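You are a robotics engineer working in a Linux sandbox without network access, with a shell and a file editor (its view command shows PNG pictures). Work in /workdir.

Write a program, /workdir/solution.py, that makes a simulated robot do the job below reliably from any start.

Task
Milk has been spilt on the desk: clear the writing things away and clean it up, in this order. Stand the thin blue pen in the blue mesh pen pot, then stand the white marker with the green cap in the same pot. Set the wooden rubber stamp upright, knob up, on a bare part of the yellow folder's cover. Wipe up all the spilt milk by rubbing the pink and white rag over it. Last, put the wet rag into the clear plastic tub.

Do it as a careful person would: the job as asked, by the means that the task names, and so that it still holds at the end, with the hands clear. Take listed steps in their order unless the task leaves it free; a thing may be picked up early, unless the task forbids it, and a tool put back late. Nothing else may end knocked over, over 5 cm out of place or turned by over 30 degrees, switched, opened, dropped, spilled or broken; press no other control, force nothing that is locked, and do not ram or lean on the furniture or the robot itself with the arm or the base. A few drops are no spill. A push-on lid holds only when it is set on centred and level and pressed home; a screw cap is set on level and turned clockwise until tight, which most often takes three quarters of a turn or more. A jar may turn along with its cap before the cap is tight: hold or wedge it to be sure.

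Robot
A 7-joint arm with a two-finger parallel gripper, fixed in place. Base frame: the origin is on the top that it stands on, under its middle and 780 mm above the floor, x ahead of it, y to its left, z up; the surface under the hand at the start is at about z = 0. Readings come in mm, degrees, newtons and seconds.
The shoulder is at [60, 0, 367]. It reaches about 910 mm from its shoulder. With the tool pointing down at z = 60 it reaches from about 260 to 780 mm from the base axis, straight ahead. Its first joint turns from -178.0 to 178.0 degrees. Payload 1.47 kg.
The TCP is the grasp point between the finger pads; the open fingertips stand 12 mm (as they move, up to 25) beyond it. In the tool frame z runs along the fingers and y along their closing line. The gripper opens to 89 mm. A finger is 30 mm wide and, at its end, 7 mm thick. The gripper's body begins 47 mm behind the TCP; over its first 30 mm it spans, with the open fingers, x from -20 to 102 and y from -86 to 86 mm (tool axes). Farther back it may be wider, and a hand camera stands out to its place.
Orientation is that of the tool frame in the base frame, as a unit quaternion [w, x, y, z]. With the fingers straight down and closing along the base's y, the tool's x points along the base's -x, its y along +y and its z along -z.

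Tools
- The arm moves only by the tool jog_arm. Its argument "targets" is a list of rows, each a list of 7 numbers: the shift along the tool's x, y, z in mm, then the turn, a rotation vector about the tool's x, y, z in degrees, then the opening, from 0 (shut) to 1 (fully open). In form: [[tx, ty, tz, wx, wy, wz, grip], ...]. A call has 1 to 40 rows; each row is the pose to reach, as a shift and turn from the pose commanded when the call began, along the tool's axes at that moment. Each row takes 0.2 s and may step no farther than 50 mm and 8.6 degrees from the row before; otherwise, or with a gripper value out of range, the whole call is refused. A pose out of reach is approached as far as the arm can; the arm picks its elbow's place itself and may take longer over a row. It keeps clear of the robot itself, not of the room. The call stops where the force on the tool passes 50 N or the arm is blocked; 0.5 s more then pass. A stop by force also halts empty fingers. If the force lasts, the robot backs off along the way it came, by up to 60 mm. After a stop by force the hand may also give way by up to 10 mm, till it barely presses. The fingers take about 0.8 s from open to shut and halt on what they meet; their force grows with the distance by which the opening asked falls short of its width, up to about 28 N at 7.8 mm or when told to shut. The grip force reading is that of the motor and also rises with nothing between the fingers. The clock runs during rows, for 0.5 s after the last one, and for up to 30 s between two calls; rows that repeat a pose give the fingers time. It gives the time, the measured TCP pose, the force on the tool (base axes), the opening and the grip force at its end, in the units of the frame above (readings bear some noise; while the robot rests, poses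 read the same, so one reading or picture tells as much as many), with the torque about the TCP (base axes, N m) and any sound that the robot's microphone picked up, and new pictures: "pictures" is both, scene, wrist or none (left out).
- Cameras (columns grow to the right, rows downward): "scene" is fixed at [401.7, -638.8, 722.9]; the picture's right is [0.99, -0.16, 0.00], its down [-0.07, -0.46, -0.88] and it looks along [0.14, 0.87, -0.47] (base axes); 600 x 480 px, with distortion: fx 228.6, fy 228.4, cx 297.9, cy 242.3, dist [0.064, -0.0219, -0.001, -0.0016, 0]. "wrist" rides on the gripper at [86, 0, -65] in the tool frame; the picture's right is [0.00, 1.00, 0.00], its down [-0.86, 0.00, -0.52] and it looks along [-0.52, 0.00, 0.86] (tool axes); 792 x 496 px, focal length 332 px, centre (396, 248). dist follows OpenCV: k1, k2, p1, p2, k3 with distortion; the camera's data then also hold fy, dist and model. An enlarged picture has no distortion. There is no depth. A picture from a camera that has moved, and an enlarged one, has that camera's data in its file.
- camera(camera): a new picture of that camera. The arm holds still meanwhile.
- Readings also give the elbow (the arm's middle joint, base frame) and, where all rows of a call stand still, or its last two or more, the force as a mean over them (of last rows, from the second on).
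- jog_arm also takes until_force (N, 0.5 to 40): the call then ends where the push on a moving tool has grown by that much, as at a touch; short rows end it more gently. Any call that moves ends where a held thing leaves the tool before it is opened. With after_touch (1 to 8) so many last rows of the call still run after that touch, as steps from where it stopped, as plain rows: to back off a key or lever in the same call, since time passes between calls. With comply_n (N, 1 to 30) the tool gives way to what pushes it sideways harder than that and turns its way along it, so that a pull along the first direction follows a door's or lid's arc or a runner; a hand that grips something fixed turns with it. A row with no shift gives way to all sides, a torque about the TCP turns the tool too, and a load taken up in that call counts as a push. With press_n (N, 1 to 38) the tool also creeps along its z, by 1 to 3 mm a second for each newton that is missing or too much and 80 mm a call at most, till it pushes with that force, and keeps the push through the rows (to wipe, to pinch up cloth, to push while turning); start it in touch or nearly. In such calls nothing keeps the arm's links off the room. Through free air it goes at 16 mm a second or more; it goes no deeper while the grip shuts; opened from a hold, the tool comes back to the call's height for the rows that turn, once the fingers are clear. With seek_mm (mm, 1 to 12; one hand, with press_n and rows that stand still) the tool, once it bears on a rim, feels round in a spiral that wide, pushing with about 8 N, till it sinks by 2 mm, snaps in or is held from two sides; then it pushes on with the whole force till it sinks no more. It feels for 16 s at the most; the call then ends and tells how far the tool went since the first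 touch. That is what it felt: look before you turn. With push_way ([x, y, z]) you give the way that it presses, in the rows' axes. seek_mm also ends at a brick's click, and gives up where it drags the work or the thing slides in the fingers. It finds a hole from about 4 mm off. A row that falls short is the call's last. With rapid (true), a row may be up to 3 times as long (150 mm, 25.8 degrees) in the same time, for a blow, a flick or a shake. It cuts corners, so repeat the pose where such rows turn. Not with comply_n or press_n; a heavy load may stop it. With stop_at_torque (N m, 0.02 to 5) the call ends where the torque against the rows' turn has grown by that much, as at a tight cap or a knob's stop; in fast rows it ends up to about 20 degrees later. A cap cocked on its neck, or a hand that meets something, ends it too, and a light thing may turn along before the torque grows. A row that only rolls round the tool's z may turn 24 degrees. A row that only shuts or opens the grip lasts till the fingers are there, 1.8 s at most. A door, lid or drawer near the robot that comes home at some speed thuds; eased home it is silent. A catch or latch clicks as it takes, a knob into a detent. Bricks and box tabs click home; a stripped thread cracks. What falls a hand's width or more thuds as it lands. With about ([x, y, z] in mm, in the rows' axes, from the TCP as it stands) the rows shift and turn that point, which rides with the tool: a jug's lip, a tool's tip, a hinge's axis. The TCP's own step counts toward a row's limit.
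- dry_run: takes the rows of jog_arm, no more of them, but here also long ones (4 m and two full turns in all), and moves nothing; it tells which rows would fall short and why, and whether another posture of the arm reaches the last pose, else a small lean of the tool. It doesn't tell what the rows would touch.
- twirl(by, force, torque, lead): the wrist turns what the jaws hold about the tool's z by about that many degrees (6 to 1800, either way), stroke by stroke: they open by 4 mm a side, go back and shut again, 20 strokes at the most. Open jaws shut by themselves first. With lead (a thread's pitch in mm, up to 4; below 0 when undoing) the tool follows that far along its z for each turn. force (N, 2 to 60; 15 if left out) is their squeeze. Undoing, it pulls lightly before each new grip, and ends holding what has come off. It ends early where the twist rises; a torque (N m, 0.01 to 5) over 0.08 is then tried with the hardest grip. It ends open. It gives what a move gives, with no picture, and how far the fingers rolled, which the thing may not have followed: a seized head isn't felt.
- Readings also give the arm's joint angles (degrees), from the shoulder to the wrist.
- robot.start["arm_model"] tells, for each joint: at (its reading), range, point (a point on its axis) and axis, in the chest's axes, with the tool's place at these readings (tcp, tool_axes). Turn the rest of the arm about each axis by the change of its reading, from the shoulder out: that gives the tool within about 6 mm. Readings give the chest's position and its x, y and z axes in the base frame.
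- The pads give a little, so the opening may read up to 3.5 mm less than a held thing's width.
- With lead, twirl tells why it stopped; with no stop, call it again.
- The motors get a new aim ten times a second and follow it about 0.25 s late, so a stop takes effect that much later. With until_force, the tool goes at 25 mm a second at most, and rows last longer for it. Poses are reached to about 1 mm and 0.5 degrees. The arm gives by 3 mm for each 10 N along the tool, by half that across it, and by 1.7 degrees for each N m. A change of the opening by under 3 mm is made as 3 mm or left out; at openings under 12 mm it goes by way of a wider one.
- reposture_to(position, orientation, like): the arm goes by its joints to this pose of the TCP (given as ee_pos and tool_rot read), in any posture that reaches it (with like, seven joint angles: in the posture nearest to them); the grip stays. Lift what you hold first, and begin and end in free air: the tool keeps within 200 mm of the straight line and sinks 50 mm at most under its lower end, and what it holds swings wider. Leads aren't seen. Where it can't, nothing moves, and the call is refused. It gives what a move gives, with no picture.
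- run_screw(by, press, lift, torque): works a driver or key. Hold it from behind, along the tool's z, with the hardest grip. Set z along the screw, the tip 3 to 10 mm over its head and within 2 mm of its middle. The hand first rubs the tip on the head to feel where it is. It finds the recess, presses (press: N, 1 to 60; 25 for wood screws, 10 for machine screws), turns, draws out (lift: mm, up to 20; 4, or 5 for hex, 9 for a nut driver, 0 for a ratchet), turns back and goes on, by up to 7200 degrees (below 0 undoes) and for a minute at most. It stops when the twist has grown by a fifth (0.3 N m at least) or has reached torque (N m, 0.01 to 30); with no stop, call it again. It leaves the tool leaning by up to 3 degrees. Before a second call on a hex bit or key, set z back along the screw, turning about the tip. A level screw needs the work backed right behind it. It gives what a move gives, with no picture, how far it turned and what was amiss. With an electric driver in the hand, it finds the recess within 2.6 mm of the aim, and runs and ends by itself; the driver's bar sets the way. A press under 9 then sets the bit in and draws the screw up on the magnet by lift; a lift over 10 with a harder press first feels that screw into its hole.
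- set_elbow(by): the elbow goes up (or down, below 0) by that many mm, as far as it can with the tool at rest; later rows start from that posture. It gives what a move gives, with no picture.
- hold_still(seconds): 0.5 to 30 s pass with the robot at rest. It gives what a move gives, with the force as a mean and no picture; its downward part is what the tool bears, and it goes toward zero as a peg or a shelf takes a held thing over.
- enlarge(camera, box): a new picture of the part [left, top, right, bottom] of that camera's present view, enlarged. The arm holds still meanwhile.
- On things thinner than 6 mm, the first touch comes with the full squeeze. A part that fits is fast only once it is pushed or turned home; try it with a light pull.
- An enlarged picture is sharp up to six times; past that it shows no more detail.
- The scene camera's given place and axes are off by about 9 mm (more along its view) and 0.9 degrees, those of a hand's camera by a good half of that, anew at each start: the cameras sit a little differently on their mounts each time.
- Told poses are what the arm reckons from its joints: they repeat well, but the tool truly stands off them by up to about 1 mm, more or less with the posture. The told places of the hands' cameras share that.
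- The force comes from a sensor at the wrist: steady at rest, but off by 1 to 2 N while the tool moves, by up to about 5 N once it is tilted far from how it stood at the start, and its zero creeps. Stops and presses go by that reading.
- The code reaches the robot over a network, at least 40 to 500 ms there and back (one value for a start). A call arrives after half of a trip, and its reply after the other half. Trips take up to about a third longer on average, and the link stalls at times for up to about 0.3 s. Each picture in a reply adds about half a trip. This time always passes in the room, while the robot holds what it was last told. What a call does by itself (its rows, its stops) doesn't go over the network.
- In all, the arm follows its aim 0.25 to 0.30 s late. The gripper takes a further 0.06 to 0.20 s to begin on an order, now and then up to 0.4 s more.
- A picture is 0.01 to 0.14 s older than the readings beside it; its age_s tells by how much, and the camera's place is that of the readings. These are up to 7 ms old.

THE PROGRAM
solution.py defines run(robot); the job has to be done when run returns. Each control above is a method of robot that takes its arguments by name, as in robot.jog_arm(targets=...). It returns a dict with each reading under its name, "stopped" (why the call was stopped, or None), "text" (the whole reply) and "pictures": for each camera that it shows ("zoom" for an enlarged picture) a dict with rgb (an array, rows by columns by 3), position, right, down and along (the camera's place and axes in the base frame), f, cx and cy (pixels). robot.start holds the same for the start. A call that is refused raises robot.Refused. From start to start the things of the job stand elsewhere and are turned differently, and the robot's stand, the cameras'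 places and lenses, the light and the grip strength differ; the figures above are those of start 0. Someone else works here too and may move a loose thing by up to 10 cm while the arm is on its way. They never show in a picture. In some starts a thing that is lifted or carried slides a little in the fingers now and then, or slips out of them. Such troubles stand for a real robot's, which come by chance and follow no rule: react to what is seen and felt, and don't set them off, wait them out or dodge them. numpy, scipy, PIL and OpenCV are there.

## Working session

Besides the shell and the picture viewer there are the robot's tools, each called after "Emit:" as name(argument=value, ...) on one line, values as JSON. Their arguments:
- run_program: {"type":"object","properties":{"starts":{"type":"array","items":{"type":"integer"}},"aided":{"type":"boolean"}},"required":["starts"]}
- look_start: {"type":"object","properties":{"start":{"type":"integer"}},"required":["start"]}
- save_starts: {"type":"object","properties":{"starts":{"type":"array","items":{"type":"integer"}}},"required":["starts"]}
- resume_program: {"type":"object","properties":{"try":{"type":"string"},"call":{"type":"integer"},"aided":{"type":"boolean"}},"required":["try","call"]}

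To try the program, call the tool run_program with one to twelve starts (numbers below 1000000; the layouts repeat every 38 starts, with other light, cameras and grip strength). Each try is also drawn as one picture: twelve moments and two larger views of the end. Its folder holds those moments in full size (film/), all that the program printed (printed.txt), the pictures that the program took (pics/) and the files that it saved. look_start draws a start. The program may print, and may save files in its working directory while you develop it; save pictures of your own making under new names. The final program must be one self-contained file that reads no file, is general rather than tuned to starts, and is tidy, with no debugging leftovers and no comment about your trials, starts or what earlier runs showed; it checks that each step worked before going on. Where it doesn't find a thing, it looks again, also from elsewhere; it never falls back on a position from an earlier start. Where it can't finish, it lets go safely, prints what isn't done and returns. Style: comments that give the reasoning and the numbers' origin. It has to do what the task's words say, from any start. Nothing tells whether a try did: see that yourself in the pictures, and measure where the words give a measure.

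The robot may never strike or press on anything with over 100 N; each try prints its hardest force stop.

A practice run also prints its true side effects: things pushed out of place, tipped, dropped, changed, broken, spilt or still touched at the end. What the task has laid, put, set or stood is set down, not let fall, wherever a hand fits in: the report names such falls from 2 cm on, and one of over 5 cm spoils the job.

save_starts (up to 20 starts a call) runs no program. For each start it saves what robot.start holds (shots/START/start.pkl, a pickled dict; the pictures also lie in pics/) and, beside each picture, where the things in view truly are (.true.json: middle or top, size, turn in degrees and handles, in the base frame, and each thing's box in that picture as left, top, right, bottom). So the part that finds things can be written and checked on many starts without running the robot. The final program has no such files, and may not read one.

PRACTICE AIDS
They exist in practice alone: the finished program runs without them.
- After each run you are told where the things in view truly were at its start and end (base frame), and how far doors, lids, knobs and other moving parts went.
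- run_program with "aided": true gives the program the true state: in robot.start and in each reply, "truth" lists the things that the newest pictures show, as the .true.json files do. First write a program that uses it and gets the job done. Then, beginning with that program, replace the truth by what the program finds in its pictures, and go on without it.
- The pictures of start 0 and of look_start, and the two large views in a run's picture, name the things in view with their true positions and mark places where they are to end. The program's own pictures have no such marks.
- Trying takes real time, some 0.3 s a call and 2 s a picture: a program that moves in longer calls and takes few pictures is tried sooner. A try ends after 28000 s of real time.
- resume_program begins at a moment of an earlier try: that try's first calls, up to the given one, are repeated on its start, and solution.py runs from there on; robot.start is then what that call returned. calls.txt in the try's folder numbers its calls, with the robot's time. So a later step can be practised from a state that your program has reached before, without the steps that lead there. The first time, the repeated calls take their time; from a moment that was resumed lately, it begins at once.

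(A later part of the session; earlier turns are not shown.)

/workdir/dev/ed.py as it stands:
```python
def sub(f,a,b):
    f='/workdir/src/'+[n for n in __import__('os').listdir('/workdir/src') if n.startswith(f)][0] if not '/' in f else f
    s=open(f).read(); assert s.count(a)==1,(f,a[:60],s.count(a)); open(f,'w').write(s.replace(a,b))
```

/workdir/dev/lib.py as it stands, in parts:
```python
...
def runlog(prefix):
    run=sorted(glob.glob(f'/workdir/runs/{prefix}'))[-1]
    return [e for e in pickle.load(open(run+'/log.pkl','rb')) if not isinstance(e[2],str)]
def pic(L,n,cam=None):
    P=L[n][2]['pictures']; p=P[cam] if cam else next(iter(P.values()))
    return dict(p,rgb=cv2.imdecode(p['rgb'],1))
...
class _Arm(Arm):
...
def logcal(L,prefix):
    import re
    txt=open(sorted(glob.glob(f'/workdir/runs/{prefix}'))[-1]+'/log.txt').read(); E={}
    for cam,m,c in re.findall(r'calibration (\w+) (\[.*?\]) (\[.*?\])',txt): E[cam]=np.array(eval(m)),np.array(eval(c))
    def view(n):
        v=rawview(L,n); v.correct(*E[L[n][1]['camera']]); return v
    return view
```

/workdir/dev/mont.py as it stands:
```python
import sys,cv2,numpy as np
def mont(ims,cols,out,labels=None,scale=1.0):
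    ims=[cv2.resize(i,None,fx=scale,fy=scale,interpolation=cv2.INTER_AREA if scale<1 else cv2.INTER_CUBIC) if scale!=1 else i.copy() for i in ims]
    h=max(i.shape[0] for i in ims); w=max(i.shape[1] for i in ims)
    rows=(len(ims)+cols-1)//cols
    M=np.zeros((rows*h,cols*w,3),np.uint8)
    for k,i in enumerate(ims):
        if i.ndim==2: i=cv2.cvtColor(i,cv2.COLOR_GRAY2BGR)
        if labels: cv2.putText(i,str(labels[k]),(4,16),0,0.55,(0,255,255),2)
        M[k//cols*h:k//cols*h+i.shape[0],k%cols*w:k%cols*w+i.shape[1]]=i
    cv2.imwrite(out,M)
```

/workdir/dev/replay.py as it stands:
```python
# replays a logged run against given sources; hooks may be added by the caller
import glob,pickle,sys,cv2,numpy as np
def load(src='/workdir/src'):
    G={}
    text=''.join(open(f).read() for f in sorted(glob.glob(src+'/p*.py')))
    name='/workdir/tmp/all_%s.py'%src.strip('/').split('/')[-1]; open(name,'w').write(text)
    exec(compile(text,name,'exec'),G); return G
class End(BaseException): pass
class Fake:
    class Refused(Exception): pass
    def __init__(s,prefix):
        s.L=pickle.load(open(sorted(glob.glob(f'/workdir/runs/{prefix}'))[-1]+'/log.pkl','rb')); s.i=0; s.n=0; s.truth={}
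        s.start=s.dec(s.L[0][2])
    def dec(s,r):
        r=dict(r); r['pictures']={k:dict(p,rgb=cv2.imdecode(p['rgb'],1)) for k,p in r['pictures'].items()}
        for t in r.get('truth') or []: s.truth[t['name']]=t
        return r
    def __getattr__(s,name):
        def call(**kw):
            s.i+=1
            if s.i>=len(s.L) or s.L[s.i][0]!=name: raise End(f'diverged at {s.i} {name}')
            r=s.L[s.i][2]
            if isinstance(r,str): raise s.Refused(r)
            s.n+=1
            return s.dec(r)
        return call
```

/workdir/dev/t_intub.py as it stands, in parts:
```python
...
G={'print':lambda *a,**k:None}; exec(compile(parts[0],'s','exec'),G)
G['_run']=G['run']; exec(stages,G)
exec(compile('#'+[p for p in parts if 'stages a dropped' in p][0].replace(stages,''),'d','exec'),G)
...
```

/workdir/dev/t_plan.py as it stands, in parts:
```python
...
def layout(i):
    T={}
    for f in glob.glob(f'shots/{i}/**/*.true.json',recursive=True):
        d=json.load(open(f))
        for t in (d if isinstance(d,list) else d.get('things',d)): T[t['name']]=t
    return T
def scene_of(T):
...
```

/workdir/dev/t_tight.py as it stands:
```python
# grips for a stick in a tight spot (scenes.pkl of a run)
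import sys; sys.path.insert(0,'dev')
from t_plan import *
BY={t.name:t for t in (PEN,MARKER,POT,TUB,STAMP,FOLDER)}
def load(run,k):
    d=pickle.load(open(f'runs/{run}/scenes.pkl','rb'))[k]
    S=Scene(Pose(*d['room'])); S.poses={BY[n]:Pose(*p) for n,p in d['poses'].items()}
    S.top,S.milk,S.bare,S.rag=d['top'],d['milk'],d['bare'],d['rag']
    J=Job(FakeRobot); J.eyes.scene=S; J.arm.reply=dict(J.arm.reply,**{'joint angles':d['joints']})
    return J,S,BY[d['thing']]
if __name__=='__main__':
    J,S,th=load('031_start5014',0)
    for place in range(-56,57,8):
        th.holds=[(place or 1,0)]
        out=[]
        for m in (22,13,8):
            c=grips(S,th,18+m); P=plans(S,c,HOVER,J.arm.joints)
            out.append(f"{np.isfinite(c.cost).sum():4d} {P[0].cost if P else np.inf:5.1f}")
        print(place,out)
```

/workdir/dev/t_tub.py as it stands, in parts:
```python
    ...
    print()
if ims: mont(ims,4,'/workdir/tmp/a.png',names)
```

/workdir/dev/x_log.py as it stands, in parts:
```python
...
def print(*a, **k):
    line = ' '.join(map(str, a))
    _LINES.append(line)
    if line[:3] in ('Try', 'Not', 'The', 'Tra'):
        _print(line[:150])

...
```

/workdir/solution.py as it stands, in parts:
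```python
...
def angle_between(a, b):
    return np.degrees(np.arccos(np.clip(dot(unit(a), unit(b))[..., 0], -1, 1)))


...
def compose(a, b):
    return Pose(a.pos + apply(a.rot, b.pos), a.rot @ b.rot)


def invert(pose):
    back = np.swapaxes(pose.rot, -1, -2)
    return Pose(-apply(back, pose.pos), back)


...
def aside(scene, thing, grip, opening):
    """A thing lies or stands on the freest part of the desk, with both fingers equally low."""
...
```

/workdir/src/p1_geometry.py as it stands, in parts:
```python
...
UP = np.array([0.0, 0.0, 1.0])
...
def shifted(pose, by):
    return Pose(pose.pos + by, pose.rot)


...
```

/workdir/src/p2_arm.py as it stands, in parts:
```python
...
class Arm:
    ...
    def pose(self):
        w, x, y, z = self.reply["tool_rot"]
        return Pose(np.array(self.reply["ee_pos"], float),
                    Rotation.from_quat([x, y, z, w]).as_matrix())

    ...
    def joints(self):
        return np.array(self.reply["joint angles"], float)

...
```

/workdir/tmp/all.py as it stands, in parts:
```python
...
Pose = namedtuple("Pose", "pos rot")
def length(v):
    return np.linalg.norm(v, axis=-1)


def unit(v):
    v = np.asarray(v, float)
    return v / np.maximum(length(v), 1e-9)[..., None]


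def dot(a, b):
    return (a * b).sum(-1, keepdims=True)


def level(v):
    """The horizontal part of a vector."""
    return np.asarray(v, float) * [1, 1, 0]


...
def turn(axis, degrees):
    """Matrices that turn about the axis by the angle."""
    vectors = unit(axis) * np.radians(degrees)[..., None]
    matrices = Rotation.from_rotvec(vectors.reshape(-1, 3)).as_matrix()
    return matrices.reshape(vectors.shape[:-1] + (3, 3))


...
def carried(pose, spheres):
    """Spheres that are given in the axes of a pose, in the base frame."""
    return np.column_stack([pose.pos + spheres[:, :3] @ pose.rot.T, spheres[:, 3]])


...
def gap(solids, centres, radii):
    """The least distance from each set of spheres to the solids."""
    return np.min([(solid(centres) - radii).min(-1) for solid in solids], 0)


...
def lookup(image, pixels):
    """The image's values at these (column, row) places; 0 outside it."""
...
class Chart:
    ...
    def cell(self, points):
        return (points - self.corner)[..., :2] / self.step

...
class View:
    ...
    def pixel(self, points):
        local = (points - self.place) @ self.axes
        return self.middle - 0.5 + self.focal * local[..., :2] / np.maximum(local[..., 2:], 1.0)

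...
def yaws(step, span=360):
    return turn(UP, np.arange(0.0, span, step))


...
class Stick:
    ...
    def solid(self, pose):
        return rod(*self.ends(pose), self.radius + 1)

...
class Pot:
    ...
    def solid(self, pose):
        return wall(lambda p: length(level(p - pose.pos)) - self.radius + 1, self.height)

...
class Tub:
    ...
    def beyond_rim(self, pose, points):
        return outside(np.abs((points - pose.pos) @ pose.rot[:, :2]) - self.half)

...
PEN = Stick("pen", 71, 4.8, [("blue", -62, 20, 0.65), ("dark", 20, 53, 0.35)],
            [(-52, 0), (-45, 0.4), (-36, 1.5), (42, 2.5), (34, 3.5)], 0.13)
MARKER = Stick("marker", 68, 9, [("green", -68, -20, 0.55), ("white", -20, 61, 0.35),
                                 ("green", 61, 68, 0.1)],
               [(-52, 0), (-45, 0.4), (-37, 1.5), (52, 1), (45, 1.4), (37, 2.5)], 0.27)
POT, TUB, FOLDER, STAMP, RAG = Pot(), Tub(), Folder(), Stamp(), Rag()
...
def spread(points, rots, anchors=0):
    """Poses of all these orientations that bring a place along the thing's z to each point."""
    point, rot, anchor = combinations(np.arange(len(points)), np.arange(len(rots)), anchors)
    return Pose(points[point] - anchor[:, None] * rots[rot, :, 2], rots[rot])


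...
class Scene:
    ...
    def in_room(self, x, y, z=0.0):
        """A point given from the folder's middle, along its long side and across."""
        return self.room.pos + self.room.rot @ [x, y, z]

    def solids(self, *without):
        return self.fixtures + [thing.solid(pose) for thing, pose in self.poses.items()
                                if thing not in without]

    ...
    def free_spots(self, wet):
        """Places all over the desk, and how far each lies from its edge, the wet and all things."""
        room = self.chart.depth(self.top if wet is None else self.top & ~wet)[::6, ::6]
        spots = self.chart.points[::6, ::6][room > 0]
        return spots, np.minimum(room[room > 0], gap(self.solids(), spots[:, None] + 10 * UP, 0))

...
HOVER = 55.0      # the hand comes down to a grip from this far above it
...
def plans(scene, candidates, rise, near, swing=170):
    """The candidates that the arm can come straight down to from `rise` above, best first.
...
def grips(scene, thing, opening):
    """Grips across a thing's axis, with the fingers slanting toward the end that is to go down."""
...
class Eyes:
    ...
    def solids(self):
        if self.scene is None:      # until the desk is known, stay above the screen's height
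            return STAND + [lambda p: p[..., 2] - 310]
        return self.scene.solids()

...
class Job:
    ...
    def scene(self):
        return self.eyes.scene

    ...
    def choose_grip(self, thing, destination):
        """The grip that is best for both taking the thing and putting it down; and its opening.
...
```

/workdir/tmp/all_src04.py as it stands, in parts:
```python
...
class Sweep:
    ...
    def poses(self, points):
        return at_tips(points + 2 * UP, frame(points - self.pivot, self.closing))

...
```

```bash
cd /workdir && grep -n "_centre" -A3 dev/x_log.py | head -12; python - <<'E'
import re
s=open('/workdir/dev/t_intub.py').read()
s=s.replace("G['_run']=G['run'];","G['_run']=G['run']; G['_centre']=lambda th,p:p.pos+(39*p.rot[:,2] if th is G['STAMP'] else 0);")
open('/workdir/dev/t_intub.py','w').write(s)
E
python dev/t_intub.py 036_start304 | sed 's/np.float64//g'
```

```text
50:def _centre(thing, pose):
51-    return pose.pos + {POT: 49, TUB: 30, STAMP: 39}.get(thing, 0) * pose.rot[:, 2]
52-
53-_best = Scene.best_fit
--
60:        centre = _centre(thing, best.pose)
61-        text = f"at {centre} z{np.round(best.pose.rot[:, 2], 2).tolist()}" + (f" err {centre - t['centre']}" if t else '')
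62-    print(f"      fit {thing.name} {len(views)}v {best.score:.2f} {text} {time.process_time() - t0:.1f}s")
63-    return best
--
75:            text += f" err {_centre(thing, self.poses[thing]) - t['centre']}" if t else ''
76-        print(f"      MOVED {thing.name} {text}")
19 6 0.71 [0.71 0.69 0.66 0.59] floating 0.72 [405.1 -74.1  37.8] [-0.04 -0.01  1.  ] [(0.25), (0.29), (0.51), (0.71)]
61 6 0.48 [0.48 0.52 0.54 0.54] floating 0.55 [477.6  40.8  20.8] [-0.91 -0.41  0.03] [(0.24), (0.29), (0.31), (0.48)]
67 3 0.49 [0.49 0.52 0.57 0.58] floating 0.59 [477.4  40.8  20.8] [-0.91 -0.42  0.05] [(0.37), (0.49), (0.49)]
67 9 0.48 [0.48 0.52 0.55 0.55] floating 0.56 [477.5  40.7  20.7] [-0.91 -0.41  0.05] [(0.23), (0.29), (0.32), (0.48)]
73 3 0.50 [0.49 0.54 0.57 0.58] floating 0.59 [477.6  41.   20.2] [-0.91 -0.42  0.06] [(0.36), (0.49), (0.5)]
89 6 0.44 [0.44 0.48 0.51 0.52] floating 0.53 [477.8  40.4  21.3] [-0.91 -0.41  0.02] [(0.25), (0.32), (0.32), (0.44)]
95 3 0.47 [0.47 0.52 0.57 0.59] floating 0.6 [477.8  41.2  21.1] [-0.91 -0.41  0.03] [(0.35), (0.47), (0.47)]
95 9 0.44 [0.44 0.49 0.53 0.54] floating 0.54 [477.7  40.9  21.4] [-0.91 -0.42  0.01] [(0.24), (0.31), (0.44)]
101 3 0.54 [0.54 0.59 0.63 0.63] floating 0.64 [477.8  41.   20.2] [-0.91 -0.41  0.03] [(0.35), (0.54), (0.54)]
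119 6 0.49 [0.49 0.53 0.55 0.55] floating 0.56 [477.8  41.1  22.6] [-0.91 -0.42  0.01] [(0.13), (0.28), (0.31), (0.49), (0.49)]
125 3 0.48 [0.48 0.52 0.56 0.57] floating 0.59 [477.6  40.8  20.5] [-0.91 -0.42  0.05] [(0.3), (0.48), (0.48)]
125 9 0.48 [0.48 0.52 0.55 0.56] floating 0.56 [477.6  40.7  20.5] [-0.91 -0.41  0.06] [(0.13), (0.31), (0.31), (0.48), (0.48)]
131 3 0.49 [0.49 0.53 0.57 0.58] floating 0.59 [477.8  41.1  19.7] [-0.91 -0.42  0.06] [(0.33), (0.49), (0.49)]
147 6 0.45 [0.45 0.5  0.53 0.54] floating 0.54 [477.7  40.4  21.1] [-0.91 -0.41  0.02] [(0.25), (0.32), (0.32), (0.45), (0.45)]
153 3 0.45 [0.44 0.48 0.53 0.55] floating 0.56 [478.4  41.   22.2] [-0.91 -0.41  0.04] [(0.32), (0.44), (0.45)]
153 9 0.44 [0.44 0.49 0.53 0.54] floating 0.54 [477.7  40.7  20.7] [-0.91 -0.42  0.06] [(0.23), (0.29), (0.29), (0.44), (0.44)]
159 3 0.48 [0.48 0.51 0.54 0.54] floating 0.56 [477.3  40.9  20. ] [-0.91 -0.42  0.05] [(0.3), (0.48), (0.48)]
176 6 0.50 [0.5  0.53 0.55 0.55] floating 0.55 [477.4  40.6  20.1] [-0.91 -0.41  0.01] [(0.24), (0.3), (0.5), (0.5)]
182 3 0.52 [0.52 0.55 0.58 0.59] floating 0.61 [477.7  41.2  22.4] [-0.91 -0.42  0.02] [(0.33), (0.52), (0.52)]
end 
{'name': 'rubber stamp', 'centre': [477.0, 41.0, 20.0], 'size': [62.0, 32.0, 78.0], 'yaw': -66.0, 'tilt': 89, 'foot_top_z': [3.0, 36.0], 'handles': [[457.0, 32.0, 20.0]]}
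{'name': 'clear tub', 'centre': [505.0, 77.0, 30.0], 'size': [110.0, 160.0, 60.0], 'yaw': -17.0, 'tilt': 0, 'foot_top_z': [0.0, 60.0]}
```

```bash
cd /workdir && cat > dev/t_stamptub.py <<'E'
import sys; sys.path.insert(0,'dev')
from t_tight import *
J,S,th=load('036_start304',1)
S.poses[STAMP]=shifted(S.poses[STAMP],4*UP)
tub=S.poses[TUB]; st=S.poses[STAMP]
print('knob in tub axes',np.round((st.pos+62*st.rot[:,2]-tub.pos)@tub.rot),'axis',np.round(st.rot[:,2]@tub.rot,2))
for hold in (62,55,45,38):
  for slants in ([60],[70],[80],[90],[100],[110],[120]):
    th.slants=np.array(slants); th.holds=[(hold,0)]
    out=[]
    for m in (22,13,8):
        c=grips(S,th,31+m); P=plans(S,c,HOVER,J.arm.joints)
        out.append(f"{np.isfinite(c.cost).sum():4d} {P[0].cost if P else np.inf:5.1f}")
    print(hold,slants,out)
E
python dev/t_stamptub.py; sed -n 1,407p src/p1_geometry.py | grep -n "def finger_spheres" -A32
```

```text
knob in tub axes [-55.  33.  20.] axis [-0.66  0.75  0.  ]
62 [60] ['   0   inf', '   0   inf', '   0   inf']
62 [70] ['   0   inf', '   0   inf', '   0   inf']
62 [80] ['   0   inf', '   0   inf', '   0   inf']
62 [90] ['   0   inf', '   0   inf', '   0   inf']
62 [100] ['   0   inf', '   0   inf', '   0   inf']
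62 [110] ['   0   inf', '   0   inf', '   0   inf']
62 [120] ['   0   inf', '   0   inf', '   0   inf']
55 [60] ['   0   inf', '   0   inf', '   0   inf']
55 [70] ['   0   inf', '   0   inf', '   0   inf']
55 [80] ['   0   inf', '   0   inf', '   0   inf']
55 [90] ['   0   inf', '   0   inf', '   0   inf']
55 [100] ['   0   inf', '   0   inf', '   0   inf']
55 [110] ['   0   inf', '   0   inf', '   0   inf']
55 [120] ['   0   inf', '   0   inf', '   0   inf']
45 [60] ['   0   inf', '   0   inf', '   0   inf']
45 [70] ['   0   inf', '   0   inf', '   0   inf']
45 [80] ['   0   inf', '   0   inf', '   0   inf']
45 [90] ['   0   inf', '   0   inf', '   0   inf']
45 [100] ['   0   inf', '   0   inf', '   0   inf']
45 [110] ['   0   inf', '   1  18.5', '   2  17.3']
45 [120] ['   0   inf', '   2  21.2', '   4  19.6']
38 [60] ['   0   inf', '   0   inf', '   0   inf']
38 [70] ['   0   inf', '   0   inf', '   0   inf']
38 [80] ['   0   inf', '   0   inf', '   0   inf']
38 [90] ['   0   inf', '   0   inf', '   0   inf']
38 [100] ['   0   inf', '   2  14.9', '   4  14.0']
38 [110] ['   3  16.3', '   6  14.3', '   6  13.3']
38 [120] ['   4  18.9', '   7  16.6', '   7  15.9']
276:def finger_spheres(opening):
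277-    """Rows of x, y, z and radius that cover both fingers and their links."""
278-    y, z = opening / 2, fingertip(opening)
279-    link = math.asin((y - 9) / 55) + math.radians(21)
280-    one = [(x, y + 3.5, z - back, 4) for x in (-11, 0, 11) for back in (4, 13)]
281-    one += [(x, y + 8, z - back, 8) for x in (-8, 8) for back in (27, 37, 47)]
282-    one += [(0, y + 18, z - 50, 9), (0, y + 26, z - 61, 10),
283-            (0, 35 + 48 * math.sin(link), -91 + 48 * math.cos(link), 10)]
284-    one = np.array(one, float)
285-    return np.vstack([one, one * [1, -1, 1, 1]])
286-
287-
288-BODY_SPHERES = np.array(
289-    [(x, y, -56, 9) for x in (-11, 11) for y in (-40, -14, 14, 40)]
290-    + [(0, y, -80, 25) for y in (-26, 0, 26)] + [(0, y, -113, 37) for y in (-15, 15)]
291-    + [(-39, y, z, 14) for y in (-7, 7) for z in (-80, -102)]    # box on the back
292-    + [(0, -45, -140, 11)]                                   # cable socket
293-    + [(0, 0, z, 46) for z in (-155, -195, -235, -265)]      # flange and last link
294-    + [(94, 0, -78, 23), (65, 0, -100, 10)], float)          # camera and its stalk
295-
296-
297-def finger_outlines(tool, opening):
298-    """For each finger, the corners of a hull round it, in the base frame."""
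299-    y, z = opening / 2, fingertip(opening)
300-    corners = np.array([(x, y + out, z - back) for x in (-16.5, 16.5) for out, back in
301-                        ((-1.5, -1.5), (9, -1.5), (-1.5, 60), (19, 40))]
302-                       + [(0, y + 36, z - 60), (0, y - 5, z - 75)])
303-    return [tool.pos + corners * [1, side, 1] @ tool.rot.T for side in (1, -1)]
304-
305-
306-def carried(pose, spheres):
307-    """Spheres that are given in the axes of a pose, in the base frame."""
308-    return np.column_stack([pose.pos + spheres[:, :3] @ pose.rot.T, spheres[:, 3]])
```

```bash
cd /workdir && nproc && cat dev/lib.py && cat > dev/t_random.py <<'E'
# share of random resting places from which a thing can be taken
import sys; sys.path.insert(0,'dev')
from t_plan import *
from multiprocessing import Pool
def one(seed):
    rng=np.random.default_rng(seed); i=seed%38
    try: S=scene_of(layout(i))
    except KeyError: return None
    mode=sys.argv[1]
    k=2 if mode=='tub' else seed//38%3
    th,dest=((PEN,into_pot),(MARKER,into_pot),(STAMP,onto_cover))[k]
    for earlier in (PEN,MARKER)[:k]:
        S.poses[earlier]=Pose(S.poses[POT].pos+[0,0,73],turn(UP,rng.uniform(0,360))@turn([0,1,0],15.))
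    old=S.poses.pop(th); goal=S.poses[POT].pos if k<2 else S.in_room(100,0)
    for _ in range(3000):
        lying=k<2 or rng.random()<0.75
        rot=turn(UP,rng.uniform(0,360))@(turn([1,0,0],90.) if lying else np.eye(3))
        if mode=='tub': c=S.poses[TUB].pos+S.poses[TUB].rot@(rng.uniform(-1,1,3)*[60,40,0])
        else: c=level(old.pos+rng.random()*(goal-old.pos))+rng.normal(size=3)*[55,55,0]
        intub=TUB.beyond_rim(S.poses[TUB],c)<0
        pos=c+(th.radius*lying+4*intub)*UP-(39*rot[:,2]*lying if k==2 else 0)
        p=Pose(pos,rot); sp=carried(p,th.spheres)
        if gap(S.solids(),sp[:,:3],sp[:,3])>(5 if intub else 1) and lookup(S.top.astype(np.float32),S.chart.cell(level(sp[:,:3]))).min()>.5 and length(level(c-S.poses[POT].pos))>45: break
    else: return None
    S.poses[th]=p
    J=Job(FakeRobot); J.eyes.scene=S
    near={t.name:float(gap([t.solid(q)],sp[:,:3],sp[:,3])) for t,q in S.poses.items() if t is not th}; near['fix']=float(gap(S.fixtures,sp[:,:3],sp[:,3]))
    n=min(near,key=near.get)
    try: plan,o=J.choose_grip(th,dest); cost=plan.cost
    except Trouble: cost=np.inf
    return seed,th.name,bool(lying),bool(intub),round(cost,1),n,round(near[n]),round(float(length(level(c))))
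if __name__=='__main__':
    with Pool(int(os.environ.get('J',4))) as P: R=[r for r in P.map(one,range(int(sys.argv[2])),1) if r]
    for name in ('pen','marker','stamp'):
        for intub in (False,True):
            r=[x for x in R if x[1]==name and x[3]==intub]
            if r: print(name,'tub' if intub else 'desk',len(r),'none',sum(np.isinf(x[4]) for x in r),'over 15:',sum(15<x[4]<np.inf for x in r))
    if len(sys.argv)>3:
        for x in R:
            if np.isinf(x[4]): print(x)
E
export OMP_NUM_THREADS=1 OPENBLAS_NUM_THREADS=1; time python dev/t_random.py desk 342 v
```

```text
2
import glob,pickle,time,os,sys
sys.path.insert(0,'/workdir/dev')
from mont import mont
_src=''.join(open(f).read() for f in sorted(glob.glob('/workdir/src/p*.py')))
open('/workdir/tmp/all.py','w').write(_src)
exec(compile(_src,'/workdir/tmp/all.py','exec'))
np.set_printoptions(precision=2,suppress=True,linewidth=170)
SURV=[73,41,40,46,50,56,58,66,45,61,72,59]
CAST={73:(0,-.06),41:(0,-.08),40:(.04,0),46:(.03,-.07),50:(.04,-.06),56:(-.07,-.13),58:(.02,-.04),66:(.02,-.11),45:(.08,.02),61:(.05,-.04),72:(0,-.03),59:(.04,-.04)}
def survey(n,cal=True):
    T,P=pickle.load(open(f'/workdir/runs/009_start{n}/survey.pkl','rb'))
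    V=[]
    for p in P:
        if V and length(V[-1].told_place-p['position'])<3: continue
        R=np.stack([p[k] for k in ('right','down','along')],-1)@frame([-0.517,0.0,0.856],np.array([-0.856,0.0,-0.517])).T; V.append(View(p,finger_outlines(Pose(p['position']-R@CAMERA_PLACE,R),88.8)))
    if cal:
        f=f'/workdir/tmp/cal{n}.npy'
        if not os.path.exists(f): np.save(f,calibrate(V,heading(T['yellow folder']['yaw']-6.)*550)[0])
        cast=np.array(CAST[n])
        for v in V: v.correct(np.load(f),cast)
    return T,V
def runlog(prefix):
    run=sorted(glob.glob(f'/workdir/runs/{prefix}'))[-1]
    return [e for e in pickle.load(open(run+'/log.pkl','rb')) if not isinstance(e[2],str)]
def pic(L,n,cam=None):
    P=L[n][2]['pictures']; p=P[cam] if cam else next(iter(P.values()))
    return dict(p,rgb=cv2.imdecode(p['rgb'],1))
def state(L,n):
    while 'ee_pos' not in L[n][2]: n-=1
    return L[n][2]
def pose_at(L,n):
    r=state(L,n); w,x,y,z=r['tool_rot']; return Pose(np.array(r['ee_pos'],float),Rotation.from_quat([x,y,z,w]).as_matrix())
def truth_at(L,n):
    T={}
    for e in L[:n+1]:
        for t in e[2].get('truth') or []: T[t['name']]=t
    return T
class _Arm(Arm):
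    def __init__(s,r): s.reply=r
def rawview(L,n):
    a=_Arm(state(L,n)); hid=finger_outlines(a.pose,a.width)
    return View(pic(L,n),hid+(arm_outlines(a.pose,a.joints) if L[n][1]['camera']=='scene' else []))
def logcal(L,prefix):
    import re
    txt=open(sorted(glob.glob(f'/workdir/runs/{prefix}'))[-1]+'/log.txt').read(); E={}
    for cam,m,c in re.findall(r'calibration (\w+) (\[.*?\]) (\[.*?\])',txt): E[cam]=np.array(eval(m)),np.array(eval(c))
    def view(n):
        v=rawview(L,n); v.correct(*E[L[n][1]['camera']]); return v
    return view
Still running in the background as job /tmp/bash_jobs.1000/2015c7219e28 (pid 27020).
```

```bash
tail -n 45 /tmp/bash_jobs.1000/2015c7219e28/stdout | sed -n '/^pen desk/,$p'; cat /tmp/bash_jobs.1000/2015c7219e28/stderr
```

```text
pen desk 114 none 1 over 15: 1
marker desk 114 none 0 over 15: 0
stamp desk 111 none 24 over 15: 0
stamp tub 3 none 2 over 15: 0
(7, 'pen', True, False, inf, 'marker', 138, 836)
(77, 'stamp', True, False, inf, 'tub', 49, 227)
(78, 'stamp', True, False, inf, 'tub', 6, 218)
(80, 'stamp', True, False, inf, 'tub', 15, 432)
(82, 'stamp', True, False, inf, 'tub', 9, 377)
(83, 'stamp', True, False, inf, 'fix', 27, 228)
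(84, 'stamp', True, False, inf, 'fix', 14, 299)
(87, 'stamp', True, False, inf, 'fix', 12, 321)
(91, 'stamp', True, False, inf, 'tub', 2, 465)
(98, 'stamp', True, False, inf, 'pot', 5, 448)
(104, 'stamp', True, False, inf, 'tub', 28, 238)
(106, 'stamp', True, False, inf, 'fix', 39, 193)
(108, 'stamp', True, False, inf, 'tub', 58, 434)
(211, 'stamp', True, False, inf, 'folder', 12, 512)
(212, 'stamp', True, False, inf, 'tub', 3, 433)
(214, 'stamp', True, False, inf, 'tub', 7, 429)
(217, 'stamp', True, True, inf, 'tub', 6, 499)
(225, 'stamp', True, False, inf, 'fix', 46, 200)
(304, 'stamp', True, True, inf, 'tub', 9, 500)
(311, 'stamp', True, False, inf, 'fix', 35, 237)
(312, 'stamp', True, False, inf, 'fix', 54, 244)
(322, 'stamp', True, False, inf, 'tub', 3, 414)
(327, 'stamp', True, False, inf, 'tub', 6, 287)
(329, 'stamp', True, False, inf, 'pot', 15, 492)
(332, 'stamp', True, False, inf, 'fix', 34, 240)
(334, 'stamp', True, False, inf, 'tub', 30, 343)
(337, 'stamp', True, False, inf, 'tub', 17, 352)

real	12m44.093s
user	24m31.784s
sys	0m35.382s
```

```bash
cd /workdir && python - <<'E'
s=open('dev/t_random.py').read()
s=s.replace("""    try: plan,o=J.choose_grip(th,dest); cost=plan.cost
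    except Trouble: cost=np.inf
    return seed,th.name,bool(lying),bool(intub),round(cost,1),n,round(near[n]),round(float(length(level(c))))
""","""    story=''; cost=np.inf
    for _ in range(3):
        try: plan,o=J.choose_grip(th,dest)
        except Trouble: story+=f' nogrip({np.isfinite(grips(S,th,2*th.radius+13).cost).sum()})'; break
        grip=compose(invert(plan.pose),S.poses.pop(th)); story+=f" s{angle_between(grip.rot[:,2],-UP):.0f}c{plan.cost:.0f}"
        if plans(S,dest(S,th,grip,2*th.radius+20),th.rise,plan.joints,90): cost=plan.cost; break
        e=plans(S,aside(S,th,grip,2*th.radius+20),th.rise,plan.joints,90)
        if not e: story+=' noaside'; break
        S.poses[th]=compose(e[0].pose,grip); story+=f" aside{'U' if S.poses[th].rot[2,2]>.5 else 'L'}{e[0].cost:.0f}"
    return seed,th.name,bool(lying),bool(intub),round(float(cost),1),n,round(near[n]),round(float(length(level(c)))),story
""")
s=s.replace("range(int(sys.argv[2]))","eval(sys.argv[2])").replace("if np.isinf(x[4]): print(x)","if np.isinf(x[4]) or sys.argv[3]=='all': print(*x)")
s=s.replace("def one(seed):","exec(os.environ.get('PATCH',''))\ndef one(seed):").replace("'J',4","'J',2")
open('dev/t_random.py','w').write(s)
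E
export OMP_NUM_THREADS=1 OPENBLAS_NUM_THREADS=1; F="[77,78,80,82,83,84,87,91,98,104,106,108,211,212,214,217,225,304,311,312,322,327,329,332,334,337]"; echo $F > tmp/fails; time PATCH="STAMP.slants=np.arange(0,121,10)" python dev/t_random.py desk $F all
```

```text
stamp desk 24 none 17 over 15: 0
stamp tub 2 none 2 over 15: 0
77 stamp True False inf tub 49 227  nogrip(69)
78 stamp True False inf tub 6 218  nogrip(65)
80 stamp True False 7.5 tub 15 432  s80c7
82 stamp True False inf tub 9 377  nogrip(6)
83 stamp True False inf fix 27 228  nogrip(26)
84 stamp True False 5.2 fix 14 299  s80c5
87 stamp True False 12.7 fix 12 321  s80c13
91 stamp True False inf tub 2 465  nogrip(0)
98 stamp True False inf pot 5 448  nogrip(0)
104 stamp True False inf tub 28 238  nogrip(0)
106 stamp True False inf fix 39 193  nogrip(6)
108 stamp True False inf tub 58 434  nogrip(71)
211 stamp True False inf folder 12 512  nogrip(30)
212 stamp True False inf tub 3 433  nogrip(0)
214 stamp True False 7.2 tub 7 429  s90c7
217 stamp True True inf tub 6 499  nogrip(0)
225 stamp True False inf fix 46 200  nogrip(61)
304 stamp True True inf tub 9 500  nogrip(4)
311 stamp True False inf fix 35 237  nogrip(46)
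312 stamp True False inf fix 54 244  nogrip(118)
322 stamp True False 13.1 tub 3 414  s90c13
327 stamp True False inf tub 6 287  nogrip(0)
329 stamp True False inf pot 15 492  nogrip(53)
332 stamp True False inf fix 34 240  nogrip(0)
334 stamp True False 6.4 tub 30 343  s80c6
337 stamp True False 7.1 tub 17 352  s80c7
real	0m18.049s
user	0m34.529s
sys	0m0.549s
```

```bash
cd /workdir && python - <<'E'
import sys; sys.path.insert(0,'/workdir/dev')
from ed import sub
sub('p6','''    """A thing lies or stands on the freest part of the desk, with both fingers equally low."""
    spots, room = scene.free_spots(scene.milk)
    spots = spots[np.argsort(-room)[:24:4]]
    if thing is STAMP:
        goals = spread(spots, yaws(30))
    else:
        lying = yaws(30)[:, None] @ turn([0, 1, 0], 90.0) @ yaws(15)
        goals = spread(spots + thing.radius * UP, lying.reshape(-1, 3, 3))
    tools = goals.rot @ grip.rot.T
    cost = 10 * np.abs(tools[:, 2, 1]) + 3 * (1 + tools[:, 2, 2])
    return''','''    """A thing lies or stands on the freest part of the desk, with both fingers equally low.

    A stamp that can't be stood as it is held lies with its knob toward the robot, from where
    the hand can take it at more of a slant.
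    """
    spots, room = scene.free_spots(scene.milk)
    spots = spots[np.argsort(-room)[:24:4]]
    lying = yaws(30)[:, None] @ turn([0, 1, 0], 90.0) @ turn(UP, thing.rolls)
    goals, cost = spread(spots + thing.radius * UP, lying.reshape(-1, 3, 3)), 0
    if thing is STAMP:
        goals = shifted(goals, -thing.knob * goals.rot[:, :, 2])
        goals = Pose(*map(np.concatenate, zip(goals, spread(spots, yaws(30)))))
        knobs = level(goals.rot[:, :, 2])
        cost = 20 * length(knobs) + 5 * dot(knobs, unit(level(goals.pos)))[:, 0]
    tools = goals.rot @ grip.rot.T
    cost = cost + 10 * np.abs(tools[:, 2, 1]) + 3 * (1 + tools[:, 2, 2])
    return''')
sub('p4','''    rise = 118.0                         # it comes down from 20 mm over the pot's rim
''','''    rise = 118.0                         # it comes down from 20 mm over the pot's rim
    rolls = np.arange(0.0, 360, 15)      # the turns about its axis at which it can lie
''')
sub('p4','''    holds, slants, best_slant, rise = [(knob, 0)], np.arange(0, 71, 10), 30, 40.0
''','''    holds, slants, best_slant = [(knob, 0)], np.arange(0, 121, 10), 30
    rise, rolls = 40.0, np.array([90.0, 270.0])
''')
E
export OMP_NUM_THREADS=1 OPENBLAS_NUM_THREADS=1; time python dev/t_random.py desk $(cat tmp/fails) all
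```

```text
stamp desk 24 none 7 over 15: 0
stamp tub 2 none 1 over 15: 0
77 stamp True False 1.6 tub 49 227  s90c7 asideL20 s50c2
78 stamp True False 1.9 tub 6 218  s100c10 asideL20 s60c2
80 stamp True False 7.5 tub 15 432  s80c7
82 stamp True False 7.0 tub 9 377  s110c19 asideL23 s90c7
83 stamp True False 3.3 fix 27 228  s110c14 asideL19 s50c3
84 stamp True False 5.2 fix 14 299  s80c5
87 stamp True False 12.7 fix 12 321  s80c13
91 stamp True False inf tub 2 465  nogrip(0)
98 stamp True False inf pot 5 448  nogrip(0)
104 stamp True False inf tub 28 238  nogrip(0)
106 stamp True False inf fix 39 193  s100c15 asideL20 s70c4 asideL21 s70c4 asideL21
108 stamp True False 1.0 tub 58 434  s80c5 asideL19 s50c1
211 stamp True False 1.0 folder 12 512  s110c13 asideL17 s50c1
212 stamp True False inf tub 3 433  nogrip(0)
214 stamp True False 7.2 tub 7 429  s90c7
217 stamp True True inf tub 6 499  nogrip(0)
225 stamp True False 4.6 fix 46 200  s80c6 asideL20 s80c5 asideL20 s60c5
304 stamp True True 5.2 tub 9 500  s110c19 asideL16 s80c5
311 stamp True False 3.3 fix 35 237  s100c9 asideL18 s50c3
312 stamp True False 1.5 fix 54 244  s70c3 asideL20 s50c1
322 stamp True False 13.1 tub 3 414  s90c13
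327 stamp True False inf tub 6 287  nogrip(0)
329 stamp True False 1.1 pot 15 492  s90c7 asideL20 s50c1
332 stamp True False inf fix 34 240  nogrip(0)
334 stamp True False 6.4 tub 30 343  s80c6
337 stamp True False 7.1 tub 17 352  s80c7
real	0m27.489s
user	0m52.263s
sys	0m0.639s
```

```bash
cd /workdir && cat > dev/t_neck.py <<'E'
import sys; sys.path.insert(0,'dev')
from lib import *
L=runlog('036_start304'); view=logcal(L,'036_start304')
c=np.array([477.6,41,20.]); ax=unit(np.array([-0.91,-0.415,0])); side=np.cross(UP,ax)
ims=[]
for n,e in enumerate(L):
    if e[0]=='camera' and e[1]['camera']=='wrist' and 60<n<110:
        v=view(n)
        if length(v.place-c)>330: continue
        s=unit(np.cross(ax,v.place-c))
        zz,xx=np.meshgrid(np.arange(-10,90,.25),np.arange(-40,40,.25))
        P=c+(zz[...,None]-39)*ax+xx[...,None]*s
        px=v.pixel(P).astype(np.float32)
        im=cv2.remap(np.ascontiguousarray(pic(L,n)['rgb']),px[...,0],px[...,1],cv2.INTER_CUBIC)
        for z in range(0,81,10): cv2.line(im,(4*(z+10),0),(4*(z+10),12),(0,255,0),1); cv2.putText(im,str(z),(4*(z+10)-8,26),0,.4,(0,255,0))
        for x in range(-30,31,10): cv2.line(im,(0,4*(x+40)),(12,4*(x+40)),(0,255,0),1)
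        ims.append(im)
cv2.imwrite('tmp/a.png',np.hstack(ims[:3])[...,::-1]); print(len(ims))
E
python dev/t_neck.py
```

```text
12
```

View /workdir/tmp/a.png

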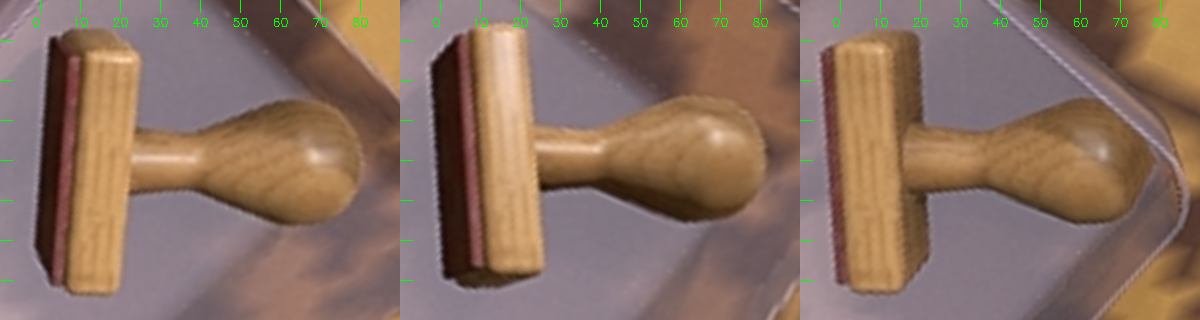

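```bash
cd /workdir && export OMP_NUM_THREADS=1 OPENBLAS_NUM_THREADS=1; for h in 50 44; do PATCH="STAMP.holds=[(62,0),($h,8)]" python dev/t_random.py desk "[91,98,104,106,212,217,327,332,82,304]" all; done
```

```text
stamp desk 8 none 6 over 15: 0
stamp tub 2 none 0 over 15: 0
91 stamp True False inf tub 2 465  nogrip(0)
98 stamp True False inf pot 5 448  nogrip(0)
104 stamp True False inf tub 28 238  nogrip(0)
106 stamp True False inf fix 39 193  s100c15 asideL20 s70c4 asideL21 s70c4 asideL21
212 stamp True False inf tub 3 433  nogrip(0)
217 stamp True True 3.2 tub 6 499  s100c24 asideL16 s60c3
327 stamp True False 1.7 tub 6 287  s120c30 asideL21 s60c2
332 stamp True False inf fix 34 240  nogrip(0)
82 stamp True False 1.3 tub 9 377  s60c17 asideL23 s50c1
304 stamp True True 3.0 tub 9 500  s100c18 asideL17 s60c3
stamp desk 8 none 5 over 15: 2
stamp tub 2 none 0 over 15: 0
91 stamp True False inf tub 2 465  nogrip(0)
98 stamp True False inf pot 5 448  nogrip(0)
104 stamp True False 1.8 tub 28 238  s120c26 asideL19 s50c2
106 stamp True False inf fix 39 193  s100c15 asideL20 s70c4 asideL21 s70c4 asideL21
212 stamp True False inf tub 3 433  nogrip(0)
217 stamp True True 3.0 tub 6 499  s100c20 asideL17 s60c3
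327 stamp True False 22.8 tub 6 287  s80c23
332 stamp True False inf fix 34 240  nogrip(0)
82 stamp True False 17.1 tub 9 377  s80c17
304 stamp True True 3.0 tub 9 500  s90c17 asideL18 s60c3
```

```bash
cd /workdir && export OMP_NUM_THREADS=1 OPENBLAS_NUM_THREADS=1; cat > tmp/patch.py <<'E'
_cg=Job.choose_grip
def cg(self,th,dest):
    S=self.scene; print('stamp',S.poses[th].pos,S.poses[th].rot[:,2],{t.name:p.pos[:2].round() for t,p in S.poses.items()})
    for p in plans(S,grips(S,th,53),HOVER,self.arm.joints)[:8]:
        g=compose(invert(p.pose),S.poses[th])
        print('  ',round(p.cost,1),round(angle_between(g.rot[:,2],-UP)),p.pose.rot[:,0],len(plans(S,dest(S,th,g,53),th.rise,p.joints,90)),len(plans(S,dest(S,th,g,53),th.rise,p.joints,170)),p.joints.round())
    return _cg(self,th,dest)
Job.choose_grip=cg
E
J=1 PATCH="$(cat tmp/patch.py)" python dev/t_random.py desk "[106,225]" all; grep -n "^def rank" -A45 src/p1_geometry.py
```

```text
stamp [181.79  55.73  15.5 ] [-0.32  0.95  0.  ] {'folder': array([554., 373.]), 'pen': array([464., -85.]), 'marker': array([464., -85.]), 'pot': array([464., -85.]), 'tub': array([450.,  70.]), 'stamp': array([182.,  56.])}
   17.4 110 [ 0.16 -0.94 -0.31] 0 0 [ 24.  -3.   0. 171.  35.  40.  66.]
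   17.6 110 [-0.16  0.94  0.31] 0 0 [  24.   -3.    0.  171.   35.   40. -114.]
   18.5 120 [ 0.08 -0.89 -0.45] 0 0 [ 14.   1.  -0. 170.  42.  45.  53.]
   18.8 120 [-0.08  0.89  0.45] 0 0 [  14.    1.   -0.  170.   42.   45. -127.]
stamp [327.34  55.73  15.5 ] [-1.  0.  0.] {'folder': array([554., 373.]), 'pen': array([464., -85.]), 'marker': array([464., -85.]), 'pot': array([464., -85.]), 'tub': array([450.,  70.]), 'stamp': array([327.,  56.])}
   4.2 70 [0.94 0.14 0.31] 0 0 [ 24.  33.  43. 164.  97. -51. -32.]
   5.1 80 [0.98 0.06 0.16] 0 0 [  4.  30.  52. 160. 103. -45. -51.]
   5.1 80 [0.98 0.07 0.16] 0 0 [ 32.  -3.  -0. 171. -60.  31.  87.]
   5.7 70 [0.94 0.12 0.32] 0 0 [ 29.  -6.  -0. 175. -87.  27. 110.]
   5.7 70 [0.94 0.06 0.34] 0 0 [  15.   -5.   -0.  175. -115.   16.  127.]
   5.8 80 [0.98 0.04 0.17] 0 0 [ -6.  28.  59. 165.  97. -41. -47.]
   6.2 70 [0.94 0.09 0.33] 0 0 [ 21.  -6.  -0. 176. -99.  21. 116.]
   6.3 60 [0.87 0.21 0.45] 134 134 [ 44.  -3.   0. 176. -90.  38. 125.]
stamp [327.34  55.73  15.5 ] [-1.  0.  0.] {'folder': array([554., 373.]), 'pen': array([464., -85.]), 'marker': array([464., -85.]), 'pot': array([464., -85.]), 'tub': array([450.,  70.]), 'stamp': array([327.,  56.])}
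   4.2 70 [0.94 0.14 0.31] 0 0 [ 24.  33.  43. 164.  97. -51. -32.]
   5.1 80 [0.98 0.06 0.16] 0 0 [  4.  30.  52. 160. 103. -45. -51.]
   5.1 80 [0.98 0.07 0.16] 0 0 [ 32.  -3.  -0. 171. -60.  31.  87.]
   5.7 70 [0.94 0.12 0.32] 0 0 [ 29.  -6.   0. 175. -87.  27. 110.]
   5.7 70 [0.94 0.06 0.34] 0 0 [  15.   -5.   -0.  175. -115.   16.  127.]
   5.8 80 [0.98 0.04 0.17] 0 0 [ -6.  28.  59. 165.  97. -41. -47.]
   6.2 70 [0.94 0.09 0.33] 0 0 [ 21.  -6.   0. 176. -99.  21. 116.]
   6.3 60 [0.87 0.21 0.45] 134 134 [ 44.  -3.  -0. 176. -90.  38. 125.]
stamp [229.12 -16.21  15.5 ] [-0.75  0.66  0.  ] {'folder': array([554., 373.]), 'pen': array([416., -83.]), 'marker': array([416., -83.]), 'pot': array([416., -83.]), 'tub': array([450.,  70.]), 'stamp': array([229., -16.])}
   6.0 80 [ 0.79 -0.6   0.16] 0 0 [  4.  33.  48. 155. 129. -43. -38.]
   7.5 80 [ 0.78 -0.61  0.16] 0 0 [ -2.  30.  55. 161. 123. -39. -31.]
   7.6 90 [ 0.75 -0.66 -0.  ] 0 0 [-16.  30.  55. 157. 131. -37. -51.]
   7.6 90 [ 0.75 -0.66 -0.  ] 0 0 [ 24.  -8.   0. 176. -17.  36.  82.]
   9.2 90 [ 0.75 -0.66 -0.  ] 0 0 [-24.  27.  63. 163. 125. -33. -45.]
   9.3 100 [ 0.69 -0.71 -0.16] 0 0 [ 17.  -5.   0. 172.  -6.  39.  67.]
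   9.6 70 [ 0.8  -0.52  0.31] 0 0 [ 19.  34.  44. 157. 125. -46. -23.]
   9.7 100 [ 0.7  -0.7  -0.16] 0 0 [ 78. -25. -80. 174. -46.  45.  90.]
stamp [327.34  40.73  15.5 ] [-1.  0.  0.] {'folder': array([554., 373.]), 'pen': array([416., -83.]), 'marker': array([416., -83.]), 'pot': array([416., -83.]), 'tub': array([450.,  70.]), 'stamp': array([327.,  41.])}
   5.2 80 [0.98 0.06 0.16] 0 0 [ -0.  30.  54. 163. 100. -45. -50.]
   5.3 80 [0.98 0.07 0.16] 0 0 [ 28.  -4.  -0. 172. -63.  30.  87.]
   5.7 70 [0.94 0.14 0.31] 0 0 [ 32.  -6.  -0. 175. -82.  32. 107.]
   5.8 70 [0.94 0.06 0.34] 0 0 [  10.   -6.   -0.  175. -121.   15.  128.]
   6.5 70 [ 0.94 -0.09  0.33] 0 0 [  12.   -7.   -0.  176.  140.   15. -124.]
   6.6 90 [ 1. -0. -0.] 0 0 [ 27.  -1.  -0. 168. -45.  33.  69.]
   6.7 70 [0.94 0.09 0.33] 0 0 [  16.   -7.    0.  177. -105.   20.  117.]
   6.7 90 [ 1. -0. -0.] 0 0 [ 21.  -3.  -0. 171. -45.  27.  65.]
stamp [342.34  55.73  15.5 ] [-1.  0.  0.] {'folder': array([554., 373.]), 'pen': array([416., -83.]), 'marker': array([416., -83.]), 'pot': array([416., -83.]), 'tub': array([450.,  70.]), 'stamp': array([342.,  56.])}
   3.8 70 [0.94 0.14 0.31] 0 0 [ 68.  25.  -0. 160. 111. -30. -46.]
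   4.3 70 [0.94 0.12 0.32] 0 0 [ 27.  -4.  -0. 173. -89.  26. 109.]
   4.6 60 [0.87 0.21 0.45] 134 134 [ 40.  -2.  -0. 174. -93.  37. 124.]
   4.7 70 [0.94 0.09 0.33] 0 0 [  19.   -4.    0.  173. -101.   20.  115.]
   5.0 80 [0.98 0.07 0.16] 0 0 [ 30.  -1.  -0. 169. -61.  31.  86.]
   5.0 80 [-0.98 -0.07 -0.16] 129 129 [ 30.  -1.  -0. 169. -61.  31. -94.]
   5.0 80 [0.98 0.06 0.16] 0 0 [ 24.  -3.   0. 171. -66.  24.  86.]
   5.1 80 [-0.98 -0.06 -0.16] 130 130 [ 24.  -3.   0. 171. -66.  24. -94.]
stamp desk 2 none 1 over 15: 0
106 stamp True False inf fix 39 193  s100c15 asideL20 s70c4 asideL21 s70c4 asideL21
225 stamp True False 4.6 fix 46 200  s80c6 asideL20 s80c5 asideL20 s60c5
393:def rank(cost, stations, solids, near, swing=170, forfeit=np.inf, shortlist=250):
394-    """The candidates that the arm can do, cheapest first, taken in batches by their own cost."""
395-    order = np.argsort(cost, kind="stable")
396-    order = order[np.isfinite(cost[order])]
397-    options = []
398-    for begin in range(0, len(order), shortlist):
399-        batch = order[begin:begin + shortlist]
400-        if options and cost[batch[0]] > options[0].cost - 0.5:
401-            break
402-        extras, postures = best_postures([pick(poses, batch) for poses in stations],
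403-                                         solids, near, swing, forfeit)
404-        options += [Option(cost[index] + extra, index, joints)
405-                    for index, extra, joints in zip(batch, extras, postures) if extra < np.inf]
406-        options.sort(key=lambda option: option.cost)
407-    return options
```

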